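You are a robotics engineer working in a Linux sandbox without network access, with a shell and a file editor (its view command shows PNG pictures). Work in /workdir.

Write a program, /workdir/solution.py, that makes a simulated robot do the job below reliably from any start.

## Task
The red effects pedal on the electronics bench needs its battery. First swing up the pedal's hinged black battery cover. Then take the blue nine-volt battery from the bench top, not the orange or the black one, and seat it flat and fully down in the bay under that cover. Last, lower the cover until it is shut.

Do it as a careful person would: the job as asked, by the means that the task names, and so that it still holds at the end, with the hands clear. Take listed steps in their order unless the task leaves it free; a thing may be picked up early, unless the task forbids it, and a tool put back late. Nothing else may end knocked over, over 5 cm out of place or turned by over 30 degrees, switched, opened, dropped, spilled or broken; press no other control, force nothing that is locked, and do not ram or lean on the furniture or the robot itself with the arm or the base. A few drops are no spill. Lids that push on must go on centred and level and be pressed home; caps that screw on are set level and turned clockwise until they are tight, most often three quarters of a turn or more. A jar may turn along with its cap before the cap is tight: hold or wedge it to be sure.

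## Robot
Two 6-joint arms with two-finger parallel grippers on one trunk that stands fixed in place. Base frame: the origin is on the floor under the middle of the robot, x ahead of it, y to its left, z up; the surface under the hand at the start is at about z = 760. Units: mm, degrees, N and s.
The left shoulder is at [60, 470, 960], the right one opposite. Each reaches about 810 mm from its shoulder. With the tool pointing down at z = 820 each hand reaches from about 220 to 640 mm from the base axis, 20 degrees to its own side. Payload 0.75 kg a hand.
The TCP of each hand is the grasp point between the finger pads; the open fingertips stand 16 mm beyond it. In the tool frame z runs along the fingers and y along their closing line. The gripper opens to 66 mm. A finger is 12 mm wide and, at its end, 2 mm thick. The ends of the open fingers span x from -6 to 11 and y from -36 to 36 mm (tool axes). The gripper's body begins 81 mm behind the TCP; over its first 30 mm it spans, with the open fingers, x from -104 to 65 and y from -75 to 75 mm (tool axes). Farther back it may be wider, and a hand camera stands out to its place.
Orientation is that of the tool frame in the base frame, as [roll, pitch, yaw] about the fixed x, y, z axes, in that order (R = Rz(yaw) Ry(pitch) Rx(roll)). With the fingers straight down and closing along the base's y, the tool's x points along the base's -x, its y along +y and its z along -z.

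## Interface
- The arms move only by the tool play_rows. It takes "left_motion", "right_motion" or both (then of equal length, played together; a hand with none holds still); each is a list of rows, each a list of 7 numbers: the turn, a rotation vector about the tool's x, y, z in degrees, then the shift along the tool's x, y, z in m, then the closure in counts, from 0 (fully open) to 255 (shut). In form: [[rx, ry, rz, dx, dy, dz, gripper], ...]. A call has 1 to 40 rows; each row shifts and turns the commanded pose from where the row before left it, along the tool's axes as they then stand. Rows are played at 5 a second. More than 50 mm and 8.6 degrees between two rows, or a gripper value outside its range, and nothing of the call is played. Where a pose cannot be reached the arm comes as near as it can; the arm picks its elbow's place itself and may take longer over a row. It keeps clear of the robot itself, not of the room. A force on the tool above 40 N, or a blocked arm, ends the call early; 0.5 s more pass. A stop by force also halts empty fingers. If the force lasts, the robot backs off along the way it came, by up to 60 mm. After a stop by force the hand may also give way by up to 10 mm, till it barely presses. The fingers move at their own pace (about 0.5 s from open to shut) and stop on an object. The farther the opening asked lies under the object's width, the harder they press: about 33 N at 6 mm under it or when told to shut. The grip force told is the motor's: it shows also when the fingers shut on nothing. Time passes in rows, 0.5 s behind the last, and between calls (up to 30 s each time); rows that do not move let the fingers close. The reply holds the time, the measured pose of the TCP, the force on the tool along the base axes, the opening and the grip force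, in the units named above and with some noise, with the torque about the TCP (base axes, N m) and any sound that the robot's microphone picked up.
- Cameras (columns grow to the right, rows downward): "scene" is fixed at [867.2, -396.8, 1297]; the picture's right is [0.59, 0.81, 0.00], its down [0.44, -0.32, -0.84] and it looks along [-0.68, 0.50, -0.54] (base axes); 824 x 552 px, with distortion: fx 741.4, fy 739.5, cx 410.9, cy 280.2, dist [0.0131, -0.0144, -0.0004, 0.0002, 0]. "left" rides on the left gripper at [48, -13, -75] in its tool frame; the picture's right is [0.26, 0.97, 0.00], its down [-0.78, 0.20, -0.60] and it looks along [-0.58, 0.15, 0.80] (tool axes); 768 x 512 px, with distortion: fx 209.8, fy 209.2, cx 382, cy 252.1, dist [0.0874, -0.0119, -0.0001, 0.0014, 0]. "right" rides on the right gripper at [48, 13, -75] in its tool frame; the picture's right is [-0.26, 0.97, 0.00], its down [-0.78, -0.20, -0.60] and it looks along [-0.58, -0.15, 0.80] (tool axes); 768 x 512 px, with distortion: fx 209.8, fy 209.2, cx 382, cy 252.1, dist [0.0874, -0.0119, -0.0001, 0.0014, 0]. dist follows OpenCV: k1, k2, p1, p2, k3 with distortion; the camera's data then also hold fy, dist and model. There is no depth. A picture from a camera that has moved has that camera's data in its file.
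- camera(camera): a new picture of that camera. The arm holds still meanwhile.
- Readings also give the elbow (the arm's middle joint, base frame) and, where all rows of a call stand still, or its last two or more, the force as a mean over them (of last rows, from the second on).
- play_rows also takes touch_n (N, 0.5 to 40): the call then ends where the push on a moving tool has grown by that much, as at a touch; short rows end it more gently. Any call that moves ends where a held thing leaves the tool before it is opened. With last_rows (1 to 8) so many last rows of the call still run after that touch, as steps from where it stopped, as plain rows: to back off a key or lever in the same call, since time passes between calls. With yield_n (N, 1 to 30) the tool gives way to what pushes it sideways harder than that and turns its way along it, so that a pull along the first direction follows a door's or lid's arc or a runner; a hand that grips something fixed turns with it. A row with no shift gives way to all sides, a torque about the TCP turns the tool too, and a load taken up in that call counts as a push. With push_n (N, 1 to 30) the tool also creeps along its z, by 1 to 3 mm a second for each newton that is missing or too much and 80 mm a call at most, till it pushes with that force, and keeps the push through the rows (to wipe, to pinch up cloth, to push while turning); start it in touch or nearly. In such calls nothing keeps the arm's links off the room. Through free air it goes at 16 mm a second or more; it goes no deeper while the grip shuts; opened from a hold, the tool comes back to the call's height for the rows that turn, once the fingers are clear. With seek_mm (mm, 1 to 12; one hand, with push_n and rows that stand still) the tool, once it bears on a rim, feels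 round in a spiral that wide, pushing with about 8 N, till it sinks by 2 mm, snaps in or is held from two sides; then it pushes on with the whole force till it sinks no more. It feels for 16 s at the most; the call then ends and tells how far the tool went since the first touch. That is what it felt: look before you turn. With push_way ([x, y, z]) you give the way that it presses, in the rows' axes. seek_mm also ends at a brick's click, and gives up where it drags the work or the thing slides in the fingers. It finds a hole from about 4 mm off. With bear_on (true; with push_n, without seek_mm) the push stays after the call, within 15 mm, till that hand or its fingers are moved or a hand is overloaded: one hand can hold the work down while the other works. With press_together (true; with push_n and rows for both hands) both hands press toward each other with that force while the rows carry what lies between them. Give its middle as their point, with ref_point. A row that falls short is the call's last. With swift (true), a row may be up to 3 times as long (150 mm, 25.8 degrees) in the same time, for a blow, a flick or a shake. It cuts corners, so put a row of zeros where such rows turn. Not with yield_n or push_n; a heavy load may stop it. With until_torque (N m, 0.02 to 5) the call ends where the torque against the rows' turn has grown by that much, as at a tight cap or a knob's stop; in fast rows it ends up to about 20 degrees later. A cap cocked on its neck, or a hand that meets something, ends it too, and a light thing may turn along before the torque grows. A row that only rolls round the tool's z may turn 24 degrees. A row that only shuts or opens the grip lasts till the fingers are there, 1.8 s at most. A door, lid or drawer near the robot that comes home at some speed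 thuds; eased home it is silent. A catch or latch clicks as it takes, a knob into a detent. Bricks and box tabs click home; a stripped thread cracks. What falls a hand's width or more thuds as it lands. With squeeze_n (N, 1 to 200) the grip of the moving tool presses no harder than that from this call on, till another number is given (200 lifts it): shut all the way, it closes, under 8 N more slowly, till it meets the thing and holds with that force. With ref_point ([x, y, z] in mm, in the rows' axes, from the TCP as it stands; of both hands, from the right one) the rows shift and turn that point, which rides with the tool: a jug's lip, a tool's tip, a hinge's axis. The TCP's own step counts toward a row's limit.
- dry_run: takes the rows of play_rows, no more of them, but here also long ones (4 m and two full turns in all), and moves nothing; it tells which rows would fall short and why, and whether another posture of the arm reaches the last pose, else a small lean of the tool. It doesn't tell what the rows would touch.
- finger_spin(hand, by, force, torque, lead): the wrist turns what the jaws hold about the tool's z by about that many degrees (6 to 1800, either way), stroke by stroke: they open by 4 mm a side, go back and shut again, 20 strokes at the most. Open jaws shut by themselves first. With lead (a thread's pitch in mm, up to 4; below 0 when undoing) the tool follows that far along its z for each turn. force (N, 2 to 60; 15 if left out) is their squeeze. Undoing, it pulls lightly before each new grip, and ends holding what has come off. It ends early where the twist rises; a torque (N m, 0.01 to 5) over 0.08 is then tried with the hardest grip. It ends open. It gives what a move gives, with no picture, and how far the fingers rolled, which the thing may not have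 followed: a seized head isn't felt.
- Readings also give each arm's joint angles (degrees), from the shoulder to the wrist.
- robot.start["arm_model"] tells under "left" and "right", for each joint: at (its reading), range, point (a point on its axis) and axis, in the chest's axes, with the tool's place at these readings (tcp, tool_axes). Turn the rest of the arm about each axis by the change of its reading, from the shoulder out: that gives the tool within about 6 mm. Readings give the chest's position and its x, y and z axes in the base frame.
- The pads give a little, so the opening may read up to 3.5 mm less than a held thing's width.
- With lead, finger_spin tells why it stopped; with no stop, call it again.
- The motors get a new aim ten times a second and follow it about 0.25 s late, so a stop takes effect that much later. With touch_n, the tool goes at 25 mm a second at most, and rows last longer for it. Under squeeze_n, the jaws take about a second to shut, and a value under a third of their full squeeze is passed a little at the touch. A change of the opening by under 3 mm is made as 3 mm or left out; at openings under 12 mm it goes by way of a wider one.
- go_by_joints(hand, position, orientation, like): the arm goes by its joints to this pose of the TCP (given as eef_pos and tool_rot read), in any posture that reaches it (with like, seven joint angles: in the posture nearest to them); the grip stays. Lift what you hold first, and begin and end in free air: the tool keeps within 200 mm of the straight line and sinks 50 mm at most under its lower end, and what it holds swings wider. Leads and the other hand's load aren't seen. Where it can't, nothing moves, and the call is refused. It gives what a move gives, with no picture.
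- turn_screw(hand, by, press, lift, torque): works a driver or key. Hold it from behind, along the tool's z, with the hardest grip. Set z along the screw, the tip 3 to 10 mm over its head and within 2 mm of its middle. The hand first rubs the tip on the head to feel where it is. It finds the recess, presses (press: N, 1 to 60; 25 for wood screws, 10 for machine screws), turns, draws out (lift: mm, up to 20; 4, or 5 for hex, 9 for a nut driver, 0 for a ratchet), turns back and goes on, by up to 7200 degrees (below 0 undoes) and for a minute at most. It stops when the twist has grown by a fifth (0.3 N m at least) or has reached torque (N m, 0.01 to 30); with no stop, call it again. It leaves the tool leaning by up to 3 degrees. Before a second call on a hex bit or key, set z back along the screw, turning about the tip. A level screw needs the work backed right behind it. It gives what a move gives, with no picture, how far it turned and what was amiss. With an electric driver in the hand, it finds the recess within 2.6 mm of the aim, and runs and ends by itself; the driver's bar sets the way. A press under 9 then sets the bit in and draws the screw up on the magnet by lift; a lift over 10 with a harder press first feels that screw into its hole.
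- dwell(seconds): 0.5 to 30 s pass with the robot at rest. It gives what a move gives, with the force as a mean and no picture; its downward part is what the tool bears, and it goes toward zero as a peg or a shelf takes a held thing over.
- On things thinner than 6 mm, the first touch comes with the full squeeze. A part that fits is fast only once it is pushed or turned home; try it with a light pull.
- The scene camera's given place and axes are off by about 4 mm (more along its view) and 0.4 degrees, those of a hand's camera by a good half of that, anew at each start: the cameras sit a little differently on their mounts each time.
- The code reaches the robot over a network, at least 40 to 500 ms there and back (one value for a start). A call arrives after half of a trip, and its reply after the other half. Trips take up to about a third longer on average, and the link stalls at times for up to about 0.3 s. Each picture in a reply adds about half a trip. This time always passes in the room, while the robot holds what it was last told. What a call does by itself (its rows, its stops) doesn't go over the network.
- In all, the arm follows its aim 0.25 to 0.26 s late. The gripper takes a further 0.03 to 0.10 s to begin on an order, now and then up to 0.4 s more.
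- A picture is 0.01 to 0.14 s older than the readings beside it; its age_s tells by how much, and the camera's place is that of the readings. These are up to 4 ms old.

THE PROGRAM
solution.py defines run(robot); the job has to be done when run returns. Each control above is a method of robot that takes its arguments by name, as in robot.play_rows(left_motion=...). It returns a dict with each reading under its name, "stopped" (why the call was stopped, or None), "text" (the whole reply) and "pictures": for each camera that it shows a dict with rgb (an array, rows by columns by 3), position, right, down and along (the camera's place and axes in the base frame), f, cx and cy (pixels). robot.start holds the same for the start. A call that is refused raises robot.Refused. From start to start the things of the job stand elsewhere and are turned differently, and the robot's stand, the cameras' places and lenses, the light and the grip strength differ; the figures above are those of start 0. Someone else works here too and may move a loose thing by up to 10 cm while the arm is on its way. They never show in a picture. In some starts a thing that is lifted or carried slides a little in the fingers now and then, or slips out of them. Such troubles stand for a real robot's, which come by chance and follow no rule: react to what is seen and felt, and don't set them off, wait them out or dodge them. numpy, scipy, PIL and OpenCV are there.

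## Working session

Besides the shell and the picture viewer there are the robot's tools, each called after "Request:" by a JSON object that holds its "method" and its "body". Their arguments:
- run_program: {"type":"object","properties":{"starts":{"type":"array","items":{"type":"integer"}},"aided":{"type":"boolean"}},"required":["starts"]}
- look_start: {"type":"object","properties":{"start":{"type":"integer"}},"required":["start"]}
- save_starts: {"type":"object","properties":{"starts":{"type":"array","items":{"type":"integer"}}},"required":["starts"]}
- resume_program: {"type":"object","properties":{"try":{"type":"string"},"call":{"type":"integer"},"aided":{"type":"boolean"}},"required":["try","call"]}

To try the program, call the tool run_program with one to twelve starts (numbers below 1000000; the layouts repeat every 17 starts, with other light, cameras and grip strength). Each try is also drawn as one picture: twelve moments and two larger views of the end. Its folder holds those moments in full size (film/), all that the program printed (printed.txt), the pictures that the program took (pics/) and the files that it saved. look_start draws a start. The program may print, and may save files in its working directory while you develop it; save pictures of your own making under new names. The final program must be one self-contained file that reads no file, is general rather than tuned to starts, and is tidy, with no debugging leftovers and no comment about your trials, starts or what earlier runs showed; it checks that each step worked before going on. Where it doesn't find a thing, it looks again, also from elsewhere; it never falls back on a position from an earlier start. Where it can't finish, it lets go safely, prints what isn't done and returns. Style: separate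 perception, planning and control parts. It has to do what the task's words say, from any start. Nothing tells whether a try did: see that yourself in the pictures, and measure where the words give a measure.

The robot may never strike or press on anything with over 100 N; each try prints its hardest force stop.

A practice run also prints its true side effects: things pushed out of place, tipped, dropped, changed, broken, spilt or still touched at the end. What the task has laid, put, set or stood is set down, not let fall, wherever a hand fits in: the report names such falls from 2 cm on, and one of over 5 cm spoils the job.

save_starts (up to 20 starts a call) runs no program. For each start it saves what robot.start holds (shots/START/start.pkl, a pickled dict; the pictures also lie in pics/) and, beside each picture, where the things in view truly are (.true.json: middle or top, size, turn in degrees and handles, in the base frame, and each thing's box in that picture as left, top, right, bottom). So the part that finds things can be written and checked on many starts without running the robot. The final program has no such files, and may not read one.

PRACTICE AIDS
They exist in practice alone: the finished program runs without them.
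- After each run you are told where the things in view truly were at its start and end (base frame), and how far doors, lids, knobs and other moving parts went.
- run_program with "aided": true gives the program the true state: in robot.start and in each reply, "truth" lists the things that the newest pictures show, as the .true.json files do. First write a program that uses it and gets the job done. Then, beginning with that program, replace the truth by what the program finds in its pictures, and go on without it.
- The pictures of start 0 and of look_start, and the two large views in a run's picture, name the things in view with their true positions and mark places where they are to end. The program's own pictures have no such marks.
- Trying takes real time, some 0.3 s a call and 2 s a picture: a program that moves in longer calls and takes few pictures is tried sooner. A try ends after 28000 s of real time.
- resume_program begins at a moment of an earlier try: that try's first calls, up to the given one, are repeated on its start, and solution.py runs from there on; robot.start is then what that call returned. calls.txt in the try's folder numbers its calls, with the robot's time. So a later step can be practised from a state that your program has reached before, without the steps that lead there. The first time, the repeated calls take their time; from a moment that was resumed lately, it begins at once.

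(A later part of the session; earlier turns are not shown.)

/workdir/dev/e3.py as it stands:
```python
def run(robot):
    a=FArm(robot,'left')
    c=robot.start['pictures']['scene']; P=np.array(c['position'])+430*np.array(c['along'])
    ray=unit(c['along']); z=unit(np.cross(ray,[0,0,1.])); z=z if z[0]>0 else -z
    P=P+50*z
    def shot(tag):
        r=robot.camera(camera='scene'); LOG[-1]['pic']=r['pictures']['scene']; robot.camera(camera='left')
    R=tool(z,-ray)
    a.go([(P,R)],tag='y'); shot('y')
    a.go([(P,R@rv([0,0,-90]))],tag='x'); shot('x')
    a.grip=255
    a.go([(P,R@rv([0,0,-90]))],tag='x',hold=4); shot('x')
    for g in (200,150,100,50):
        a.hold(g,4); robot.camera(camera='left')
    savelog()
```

View /workdir/m1.png

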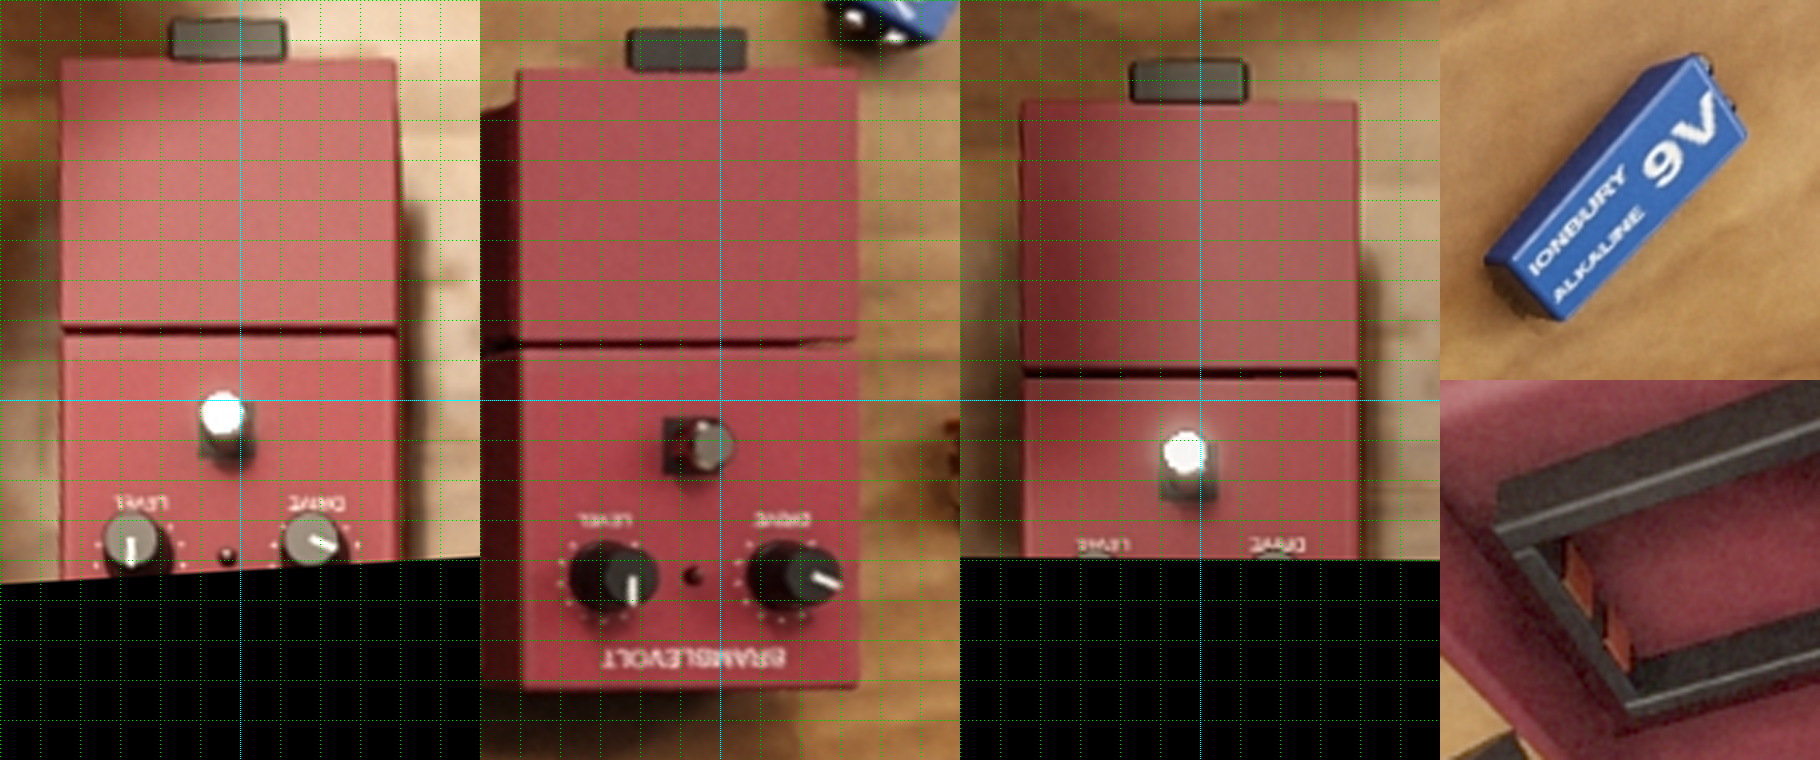

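```bash
cd /workdir/dev; cat > p0_head.py <<'EOF'
"""Put the blue nine-volt battery into the red effects pedal.

One hand holds the pedal down while the other frees the cover's catch and
swings the cover up. The battery is taken by its two ends, turned so that its
terminals face the contacts, and set into the bay. Then the cover is lowered
and pressed home. The arms' readings are some millimetres and degrees off, so
every contact is aimed with a picture from the hand that makes it.

Units are mm, degrees and N. The pedal's frame has its origin on the bench
under the pedal's middle, x from the cover towards the knobs, and z up.
"""

import itertools
from dataclasses import dataclass

import cv2
import numpy as np
from scipy.spatial import cKDTree
from scipy.spatial.transform import Rotation


# ---------------------------------------------------------------------------
# Geometry
# ---------------------------------------------------------------------------

UP = np.array([0.0, 0.0, 1.0])


def unit(v):
    v = np.asarray(v, float)
    return v / np.linalg.norm(v, axis=-1, keepdims=True)


def turn(vector):
    """Rotation matrix of a rotation vector in degrees."""
    return cv2.Rodrigues(np.radians(np.asarray(vector, float)))[0]


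def turn_of(matrix):
    """Rotation vector in degrees of a rotation matrix."""
    return Rotation.from_matrix(matrix).as_rotvec(degrees=True)


def wrap(angle):
    return (angle + 180.0) % 360.0 - 180.0


class Pose:
    """A rigid placement: position p and rotation matrix R."""

    def __init__(self, p=(0, 0, 0), R=np.eye(3)):
        self.p = np.array(p, float)
        self.R = np.array(R, float)

    @staticmethod
    def flat(x, y, z, yaw):
        return Pose((x, y, z), turn((0, 0, yaw)))

    def __matmul__(self, other):
        return Pose(self.p + self.R @ other.p, self.R @ other.R)

    def __call__(self, points):
        return np.asarray(points, float) @ self.R.T + self.p

    def inverse(self):
        return Pose(-self.R.T @ self.p, self.R.T)

    def shifted(self, shift):
        return Pose(self.p + shift, self.R)

    def nudged(self, step):
        """Shifted by step[:3] and turned about its own origin by step[3:]."""
        return Pose(self.p + step[:3], turn(step[3:6]) @ self.R)

    def step_to(self, other):
        return np.r_[other.p - self.p, turn_of(other.R @ self.R.T)]

    @property
    def yaw(self):
        return np.degrees(np.arctan2(self.R[1, 0], self.R[0, 0]))

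    @property
    def tilt(self):
        return np.degrees(np.arccos(np.clip(self.R[2, 2], -1, 1)))


EOF
cat > p1_model.py <<'EOF'
@dataclass
class Block:
    """A box with rounded edges, in the frame of the thing it belongs to."""

    low: tuple
    high: tuple
    radius: float
    colour: str


BENCH_Z = 760.0
PEDAL_TOP = 44.0
HINGE = np.array([-12.0, 0.0, 43.0])
BAY_FLOOR = np.array([-43.0, 0.0, 18.0])
BAY_SIZE = np.array([32.0, 54.0, 8.0])
BATTERY_SIZE = np.array([45.0, 26.0, 17.0])

PEDAL_BLOCKS = [
    Block((-75, -42.5, 0), (75, 42.5, 18), 4.0, "red"),
    Block((-9, -42.5, 18), (75, 42.5, 44), 2.0, "red"),
    Block((-75, 39.5, 18), (-12, 42.5, 41), 1.0, "red"),
    Block((-75, -42.5, 18), (-12, -39.5, 41), 1.0, "red"),
    Block((-62, -30, 18), (-59, 30, 26), 0.4, "black"),
    Block((-27, -30, 18), (-24, 30, 26), 0.4, "black"),
    Block((-62, 27, 18), (-24, 30, 26), 0.4, "black"),
    Block((-62, -30, 18), (-24, -27, 26), 0.4, "black"),
    Block((7, -7, 44), (21, 7, 56), 0.0, "control"),
    Block((37, -31, 44), (55, -13, 62), 0.0, "control"),
    Block((37, 13, 44), (55, 31, 62), 0.0, "control"),
]
COVER_BLOCKS = [
    Block((-66, -42.5, -1.5), (0, 42.5, 1), 0.6, "red"),
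    Block((-76.5, -15, -3), (-66, 15, 1), 1.0, "black"),
]
BATTERY_BLOCKS = [Block(-BATTERY_SIZE / 2, BATTERY_SIZE / 2, 1.5, "blue")]


def cover_pose(angle):
    """The cover's frame, which lies on the hinge, in the pedal's frame."""
    return Pose(HINGE, turn((0, angle, 0)))


EOF
cat > p2_see.py <<'EOF'
# ---------------------------------------------------------------------------
# Perception
# ---------------------------------------------------------------------------

class Picture:
    """A picture with its lens; pose is the camera's place as it was told."""

    def __init__(self, data):
        axes = np.column_stack([data["right"], data["down"], data["along"]])
        self.pose = Pose(data["position"], Rotation.from_matrix(axes).as_matrix())
        self.focal = np.array([data["f"], data.get("fy", data["f"])], float)
        self.centre = np.array([data["cx"], data["cy"]], float)
        self.dist = np.array(data.get("dist", np.zeros(5)), float)
        self.rgb = cv2.GaussianBlur(np.asarray(data["rgb"], np.float32), (0, 0), 0.7)
        self.size = np.array(self.rgb.shape[1::-1])

    def project(self, points):
        """Pixels of points in the camera's frame; far outside if not in view."""
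        depth = points[..., 2]
        x, y = np.moveaxis(points[..., :2] / np.maximum(depth, 1e-3)[..., None], -1, 0)
        r2 = x * x + y * y
        behind = (depth < 5) | (r2 > 4.5)
        r2 = np.minimum(r2, 4.5)
        k1, k2, p1, p2, k3 = self.dist
        gain = 1 + r2 * (k1 + r2 * (k2 + r2 * k3))
        bent = np.stack([x * gain + 2 * p1 * x * y + p2 * (r2 + 2 * x * x),
                         y * gain + p1 * (r2 + 2 * y * y) + 2 * p2 * x * y], -1)
        return np.where(behind[..., None], -1e3, bent * self.focal + self.centre)

    def rays(self, pixels):
        """Directions of pixels in the camera's frame."""
        lens = np.array([[self.focal[0], 0, self.centre[0]], [0, self.focal[1], self.centre[1]], [0, 0, 1]])
        flat = cv2.undistortPointsIter(np.asarray(pixels, float).reshape(-1, 1, 2), lens, self.dist,
                                       None, None, (cv2.TERM_CRITERIA_COUNT, 30, 0)).reshape(-1, 2)
        return unit(np.c_[flat, np.ones(len(flat))])

    def inside(self, pixels, margin=3):
        return ((pixels > margin) & (pixels < self.size - 1 - margin)).all(-1)

    def sample(self, pixels):
        grid = pixels.reshape(-1, pixels.shape[-2], 2).astype(np.float32)
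        colours = cv2.remap(self.rgb, grid[..., 0], grid[..., 1], cv2.INTER_LINEAR,
                            borderMode=cv2.BORDER_REPLICATE)
        return colours.reshape(pixels.shape[:-1] + (3,))


# For the colour in front and the colour behind an outline: the mix of red,
# green and blue that falls on crossing that outline outwards.
CONTRAST = {
    ("red", "bench"): (0.5, -1.0, 0.5),
    ("red", "black"): (0.8, -0.6, 0.0),
    ("black", "red"): (-0.8, 0.6, 0.0),
    ("black", "bench"): (-0.6, -0.1, 0.3),
    ("blue", "bench"): (-0.5, 0.0, 0.5),
    ("blue", "red"): (-0.5, 0.0, 0.5),
    ("blue", "black"): (-0.5, 0.0, 0.5),
    ("red", "blue"): (0.5, 0.0, -0.5),
    ("black", "blue"): (0.5, 0.0, -0.5),
}


@dataclass
class Outline:
    """Points on the outlines of some bodies, each in its body's frame."""

    body: np.ndarray
    point: np.ndarray
    tangent: np.ndarray
    normal: np.ndarray
    contrast: np.ndarray

    def select(self, keep):
        return Outline(self.body[keep], self.point[keep], self.tangent[keep],
                       self.normal[keep], self.contrast[keep])

    def placed(self, poses, offset=0.0):
        """The points in the camera's frame, given the bodies' poses in it."""
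        points = self.point + offset
        for index, pose in enumerate(poses):
            mine = self.body == index
            points[mine] = pose(points[mine])
        return points

    def in_picture(self, picture, poses):
        """Pixels of the points and the outward normals there."""
        pixels = picture.project(self.placed(poses))
        along = picture.project(self.placed(poses, 0.2 * self.tangent)) - pixels
        out = picture.project(self.placed(poses, 0.2 * self.normal)) - pixels
        normals = along[:, ::-1] * (1, -1) / (np.linalg.norm(along, axis=1, keepdims=True) + 1e-9)
        return pixels, normals * np.sign((normals * out).sum(1))[:, None]


def block_outline(block, eye, spacing):
    """Points, tangents and normals along a block's outline as seen from eye."""
    low, high = np.add(block.low, block.radius), np.subtract(block.high, block.radius)
    found = []
    for axis in range(3):
        a, b = (axis + 1) % 3, (axis + 2) % 3
        for signs in itertools.product((-1, 1), repeat=2):
            corner = np.where(np.array(signs) > 0, high[[a, b]], low[[a, b]])
            towards = (eye[[a, b]] - corner) * signs
            if towards[0] * towards[1] >= 0:
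                continue
            normal = np.zeros(3)
            normal[[a, b]] = unit(np.abs(towards[::-1])) * signs
            count = max(1, round((high[axis] - low[axis]) / spacing))
            points = np.zeros((count, 3))
            points[:, [a, b]] = corner
            points[:, axis] = low[axis] + (np.arange(count) + 0.5) / count * (high[axis] - low[axis])
            found += [(p + block.radius * normal, np.eye(3)[axis], normal) for p in points]
    return found


def first_hits(bodies, poses, rays):
    """For rays from the camera: the distance to the first block hit, and its colour."""
    nearest = np.full(len(rays), np.inf)
    colour = np.full(len(rays), "bench", object)
    for blocks, pose in zip(bodies, poses):
        eye, ways = pose.inverse().p, rays @ pose.R + 1e-12
        for block in blocks:
            trim = 0.3 * block.radius
            ends = (np.array([np.add(block.low, trim), np.subtract(block.high, trim)])[:, None] - eye) / ways
            enter, leave = ends.min(0).max(1), ends.max(0).min(1)
            hit = (enter < leave) & (enter > 0) & (enter < nearest)
            nearest[hit], colour[hit] = enter[hit], block.colour
    return nearest, colour


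def visible_outline(picture, bodies, poses, hidden=None, spacing=2.5):
    """The outlines of the bodies that should show as a change of colour."""
    rows = [(index, *sample, block.colour)
            for index, (blocks, pose) in enumerate(zip(bodies, poses)) for block in blocks
            for sample in block_outline(block, pose.inverse().p, spacing)]
    body, point, tangent, normal, colour = map(np.array, zip(*rows))
    outline = Outline(body, point, tangent, normal, np.zeros((len(body), 3)))
    points = outline.placed(poses)
    distance = np.linalg.norm(points, axis=1)
    pixel = (distance / picture.focal[0])[:, None]
    margin = np.maximum(1.2 * pixel, 1.0)
    _, before = first_hits(bodies, poses, unit(outline.placed(poses, -1.5 * margin * normal)))
    reach, behind = first_hits(bodies, poses, unit(outline.placed(poses, margin * normal)))
    _, beyond = first_hits(bodies, poses, unit(outline.placed(poses, 2 * margin * normal)))
    clear, _ = first_hits(bodies, poses, unit(points))
    pixels = picture.project(points)
    keep = picture.inside(pixels) & (before == colour) & (behind == beyond) & (clear > distance - 2.5)
    keep &= reach > distance - 6 * margin[:, 0]
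    for index in np.flatnonzero(keep):
        outline.contrast[index] = CONTRAST.get((colour[index], behind[index]), 0)
    keep &= outline.contrast.any(1)
    if hidden is not None:
        keep[keep] = ~hidden[pixels[keep, 1].astype(int), pixels[keep, 0].astype(int)]
    return outline.select(keep)


def find_edges(picture, outline, poses, reach):
    """Search across the outline; returns edge pixels, normals and edge strengths."""
    pixels, normals = outline.in_picture(picture, poses)
    steps = np.arange(-reach - 1.5, reach + 1.6, 0.5)
    lines = pixels[:, None] + steps[:, None] * normals[:, None]
    aside = normals[:, None, ::-1] * (1, -1)
    colours = sum(picture.sample(lines + k * aside) for k in (-1, 0, 1)) / 3
    profile = (colours * outline.contrast[:, None]).sum(-1)
    fall, steps = profile[:, :-4] - profile[:, 4:], steps[2:-2]
    peaks = (fall[:, 1:-1] >= fall[:, :-2]) & (fall[:, 1:-1] > fall[:, 2:])
    merit = np.sqrt(np.maximum(fall[:, 1:-1], 0)) * peaks * np.exp(-0.5 * (steps[1:-1] / reach) ** 2)
    best, rows = merit.argmax(1) + 1, np.arange(len(pixels))
    left, top, right = fall[rows, best - 1], fall[rows, best], fall[rows, best + 1]
    offset = steps[best] + 0.25 * np.clip((right - left) / np.maximum(2 * top - left - right, 1e-6), -1, 1)
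    return pixels + offset[:, None] * normals, normals, np.where(merit.max(1) > 0, top, 0)


@dataclass
class Fit:
    values: np.ndarray
    agreement: float = 0.0
    count: int = 0
    spread: np.ndarray = None


def fit_outline(picture, outline_at, poses_at, spread, start=None, reaches=(9, 6, 4, 3, 2, 2)):
    """Find the values for which the outline lies on the picture's edges.

    poses_at(values) gives the bodies' poses in the camera's frame and
    outline_at(poses) their outline. The values are expected within about
    spread of zero.
    """
    spread = np.asarray(spread, float)
    values = np.zeros(len(spread)) if start is None else np.array(start, float)
    for reach in reaches:
        outline = outline_at(poses_at(values))
        if len(outline.body) < 8:
            return Fit(values, spread=spread)
        edges, normals, strength = find_edges(picture, outline, poses_at(values), reach)
        trust = np.clip((strength - 2.5) / 8, 0, 1)

        def misfit(at):
            return ((picture.project(outline.placed(poses_at(at))) - edges) * normals).sum(1)

        error = misfit(values)
        slopes = np.column_stack([(misfit(values + 0.02 * way) - error) / 0.02 for way in np.eye(len(values))])
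        slopes[np.abs(slopes).max(1) > 100] = 0
        change = np.zeros(len(values))
        for width in np.geomspace(reach, max(0.6, reach / 5), 6):
            weight = trust / (1 + ((error + slopes @ change) / width) ** 2) ** 2 / 2.0
            information = slopes.T @ (weight[:, None] * slopes) + np.diag(spread ** -2)
            change = -np.linalg.solve(information, slopes.T @ (weight * error) + values / spread ** 2)
        values = values + change
    agree = (np.abs(misfit(values)) < 1.2) & (trust > 0.15)
    return Fit(values, agree.mean(), int(agree.sum()), np.sqrt(np.diag(np.linalg.inv(information))))


def best_shift(picture, outline, poses, reach):
    """The shift in pixels that brings most of the outline onto edges of its kind."""
    pixels, normals = outline.in_picture(picture, poses)
    steps = np.arange(-reach, reach + 1, 2.0)
    shifts = np.stack(np.meshgrid(steps, steps), -1).reshape(-1, 2)
    places = pixels + shifts[:, None]
    fall = ((picture.sample(places - 2.5 * normals) - picture.sample(places + 2.5 * normals))
            * outline.contrast).sum(-1)
    return shifts[np.tanh(fall / 20).sum(1).argmax()]


EOF
cat > dbg.py <<'EOF'
import json,pickle,glob,os,sys
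np.set_printoptions(suppress=True,linewidth=200,precision=2)
def loadraw(path):
    d=json.load(open(path+'.json')); d={k:(np.array(v) if isinstance(v,list) else v) for k,v in d.items()}
    d['rgb']=cv2.imread(path+'.png')[:,:,::-1].copy(); return d
def loadpic(path):
    p=Picture(loadraw(path)); p.name=path; return p
def draw(pic,outline,poses,half=(110,85),z=2.5,gamma=.65,text='',centre=None):
    px,n=outline.in_picture(pic,poses)
    c=(px.min(0)+px.max(0))/2 if centre is None else np.array(centre)
    x0,y0=c[0]-half[0],c[1]-half[1]
    M=np.array([[z,0,-x0*z],[0,z,-y0*z]],float)
    im=cv2.warpAffine((255*(np.clip(pic.rgb[:,:,::-1],0,255)/255.)**gamma).astype(np.uint8),M,(int(2*half[0]*z),int(2*half[1]*z)),flags=cv2.INTER_CUBIC)
    if len(px):
        e,n,s=find_edges(pic,outline,poses,2); ok=(np.abs(((e-px)*n).sum(1))<1.2)&(s>3.7)
        for p,o in zip(px@M[:,:2].T+M[:,2],ok): cv2.circle(im,tuple((p*16).astype(int)),20,(0,255,0) if o else (255,255,0),-1,cv2.LINE_AA,4)
    cv2.putText(im,text,(3,14),0,.45,(255,255,255),1); return im
def grid(o,cols,name='/workdir/m1.png'):
    o=list(o)
    while len(o)%cols: o.append(o[0]*0)
    cv2.imwrite(name,np.vstack([np.hstack(o[i:i+cols]) for i in range(0,len(o),cols)]))
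EOF
cat > cal1.py <<'EOF'
for f in ('p0_head','p1_model','p2_see','dbg'): exec(open(f+'.py').read())
views=[('002_start10',n,0,Pose.flat(570,-50,760,0)) for n in ('004','007','042','045')]+[('006_start10',n,98.8,Pose.flat(570,-51,760,1)) for n in ('048','050','052','054','057','059')]+[('006_start10','008',0,Pose.flat(570,-50,760,0)),('005_start10','009',0,Pose.flat(570,-50,760,0))]
o=[];S=[]
B=[PEDAL_BLOCKS,COVER_BLOCKS]
for run,n,ang,ped in views:
    pic=loadpic(f'../runs/{run}/pics/{n}_right')
    poses=lambda v:[pic.pose.nudged(v).inverse()@ped,pic.pose.nudged(v).inverse()@ped@cover_pose(ang)]
    oa=lambda P:visible_outline(pic,B,P)
    f=fit_outline(pic,oa,poses,[6,6,6,3,3,3]); print(n,f.values,round(f.agreement,2),f.count,f.spread)
    o.append(draw(pic,oa(poses(f.values)),poses(f.values),half=(110,90),z=2,text=n))
grid(o,4)
EOF
python3 cal1.py
```

```text
004 [ 2.34  0.21  2.88  0.26  1.01 -0.99] 0.98 227 [1.01 2.72 1.3  0.79 0.33 0.18]
007 [ 0.63 -1.55  3.28  1.35  1.16 -1.27] 0.79 194 [0.5  1.78 0.92 0.75 0.25 0.21]
042 [ 0.97 -0.88  3.25  0.62  1.12 -1.19] 0.81 200 [0.69 1.83 1.12 0.66 0.29 0.18]
045 [ 2.38 -0.03  1.59  0.49  1.   -1.11] 0.93 166 [0.54 1.95 0.65 0.7  0.22 0.13]
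048 [ 2.38  1.22 -2.43  0.56  0.51 -1.56] 0.56 211 [1.08 1.24 0.99 0.31 0.47 0.37]
050 [ 9.21  2.17  6.54 -0.73  5.02 -1.4 ] 0.42 161 [0.6  0.75 0.59 0.29 0.35 0.28]
052 [ 2.94  0.84  7.14 -0.18  3.63 -1.71] 0.51 193 [0.34 1.32 1.28 0.36 0.43 0.42]
054 [ 2.65  0.48 -2.23  0.59  0.48 -1.34] 0.64 240 [1.29 1.68 2.06 0.36 0.7  0.41]
057 [ 0.16 -1.53 -2.76  0.85  0.54 -0.96] 0.66 259 [1.32 0.87 1.15 0.27 0.5  0.24]
059 [-0.28  7.66 -1.22 -1.34  0.21 -2.06] 0.38 169 [4.1  2.11 2.86 0.4  0.91 0.38]
008 [-3.59 -0.55  1.05  0.69  0.54 -1.22] 0.47 135 [0.7  0.85 0.6  0.36 0.16 0.32]
009 [ 0.35 -0.28  3.45  0.58  1.26 -1.21] 0.57 139 [0.63 1.52 0.82 0.67 0.26 0.31]
```

View /workdir/m1.png

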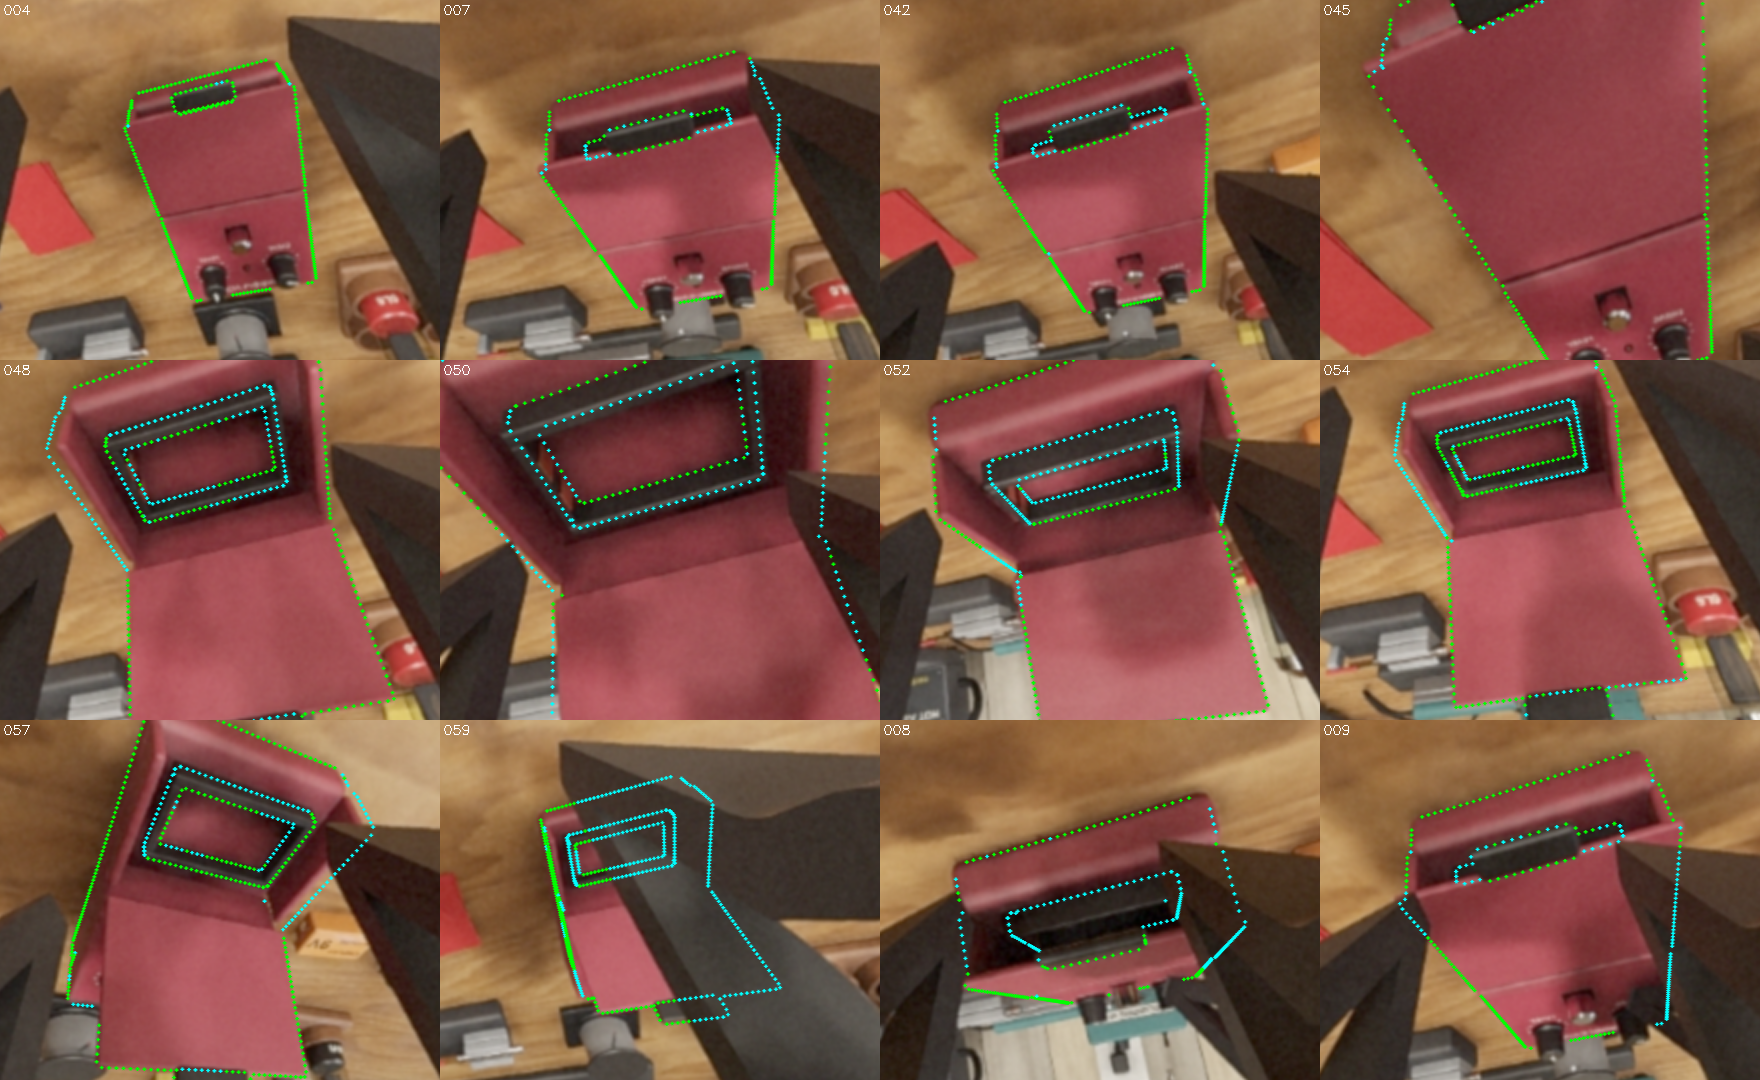

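```bash
cd /workdir; ls; ls dev; ls runs; wc -l dev/*.py
```

```text
dev
m1.png
m2.png
pics
runs
shots
solution.py
start0
an1.py
an2.py
an3.py
an4.py
an5.py
an6.py
an7.py
an8.py
arm1.py
base0.py
cal1.py
cam0.py
dbg.py
e1.py
e2.py
e3.py
e4.py
e5.py
geo0.py
kin0.py
mont.py
p0_head.py
p1_model.py
p2_see.py
002_start10
003_start10
004_start10
005_start10
006_start10
   12 dev/an1.py
    6 dev/an2.py
   13 dev/an3.py
    8 dev/an4.py
   18 dev/an5.py
   14 dev/an6.py
   14 dev/an7.py
   13 dev/an8.py
   55 dev/arm1.py
   50 dev/base0.py
   11 dev/cal1.py
   29 dev/cam0.py
   21 dev/dbg.py
   22 dev/e1.py
   25 dev/e2.py
   15 dev/e3.py
   35 dev/e4.py
   50 dev/e5.py
   14 dev/geo0.py
   22 dev/kin0.py
   14 dev/mont.py
   86 dev/p0_head.py
   42 dev/p1_model.py
  222 dev/p2_see.py
  811 total
```

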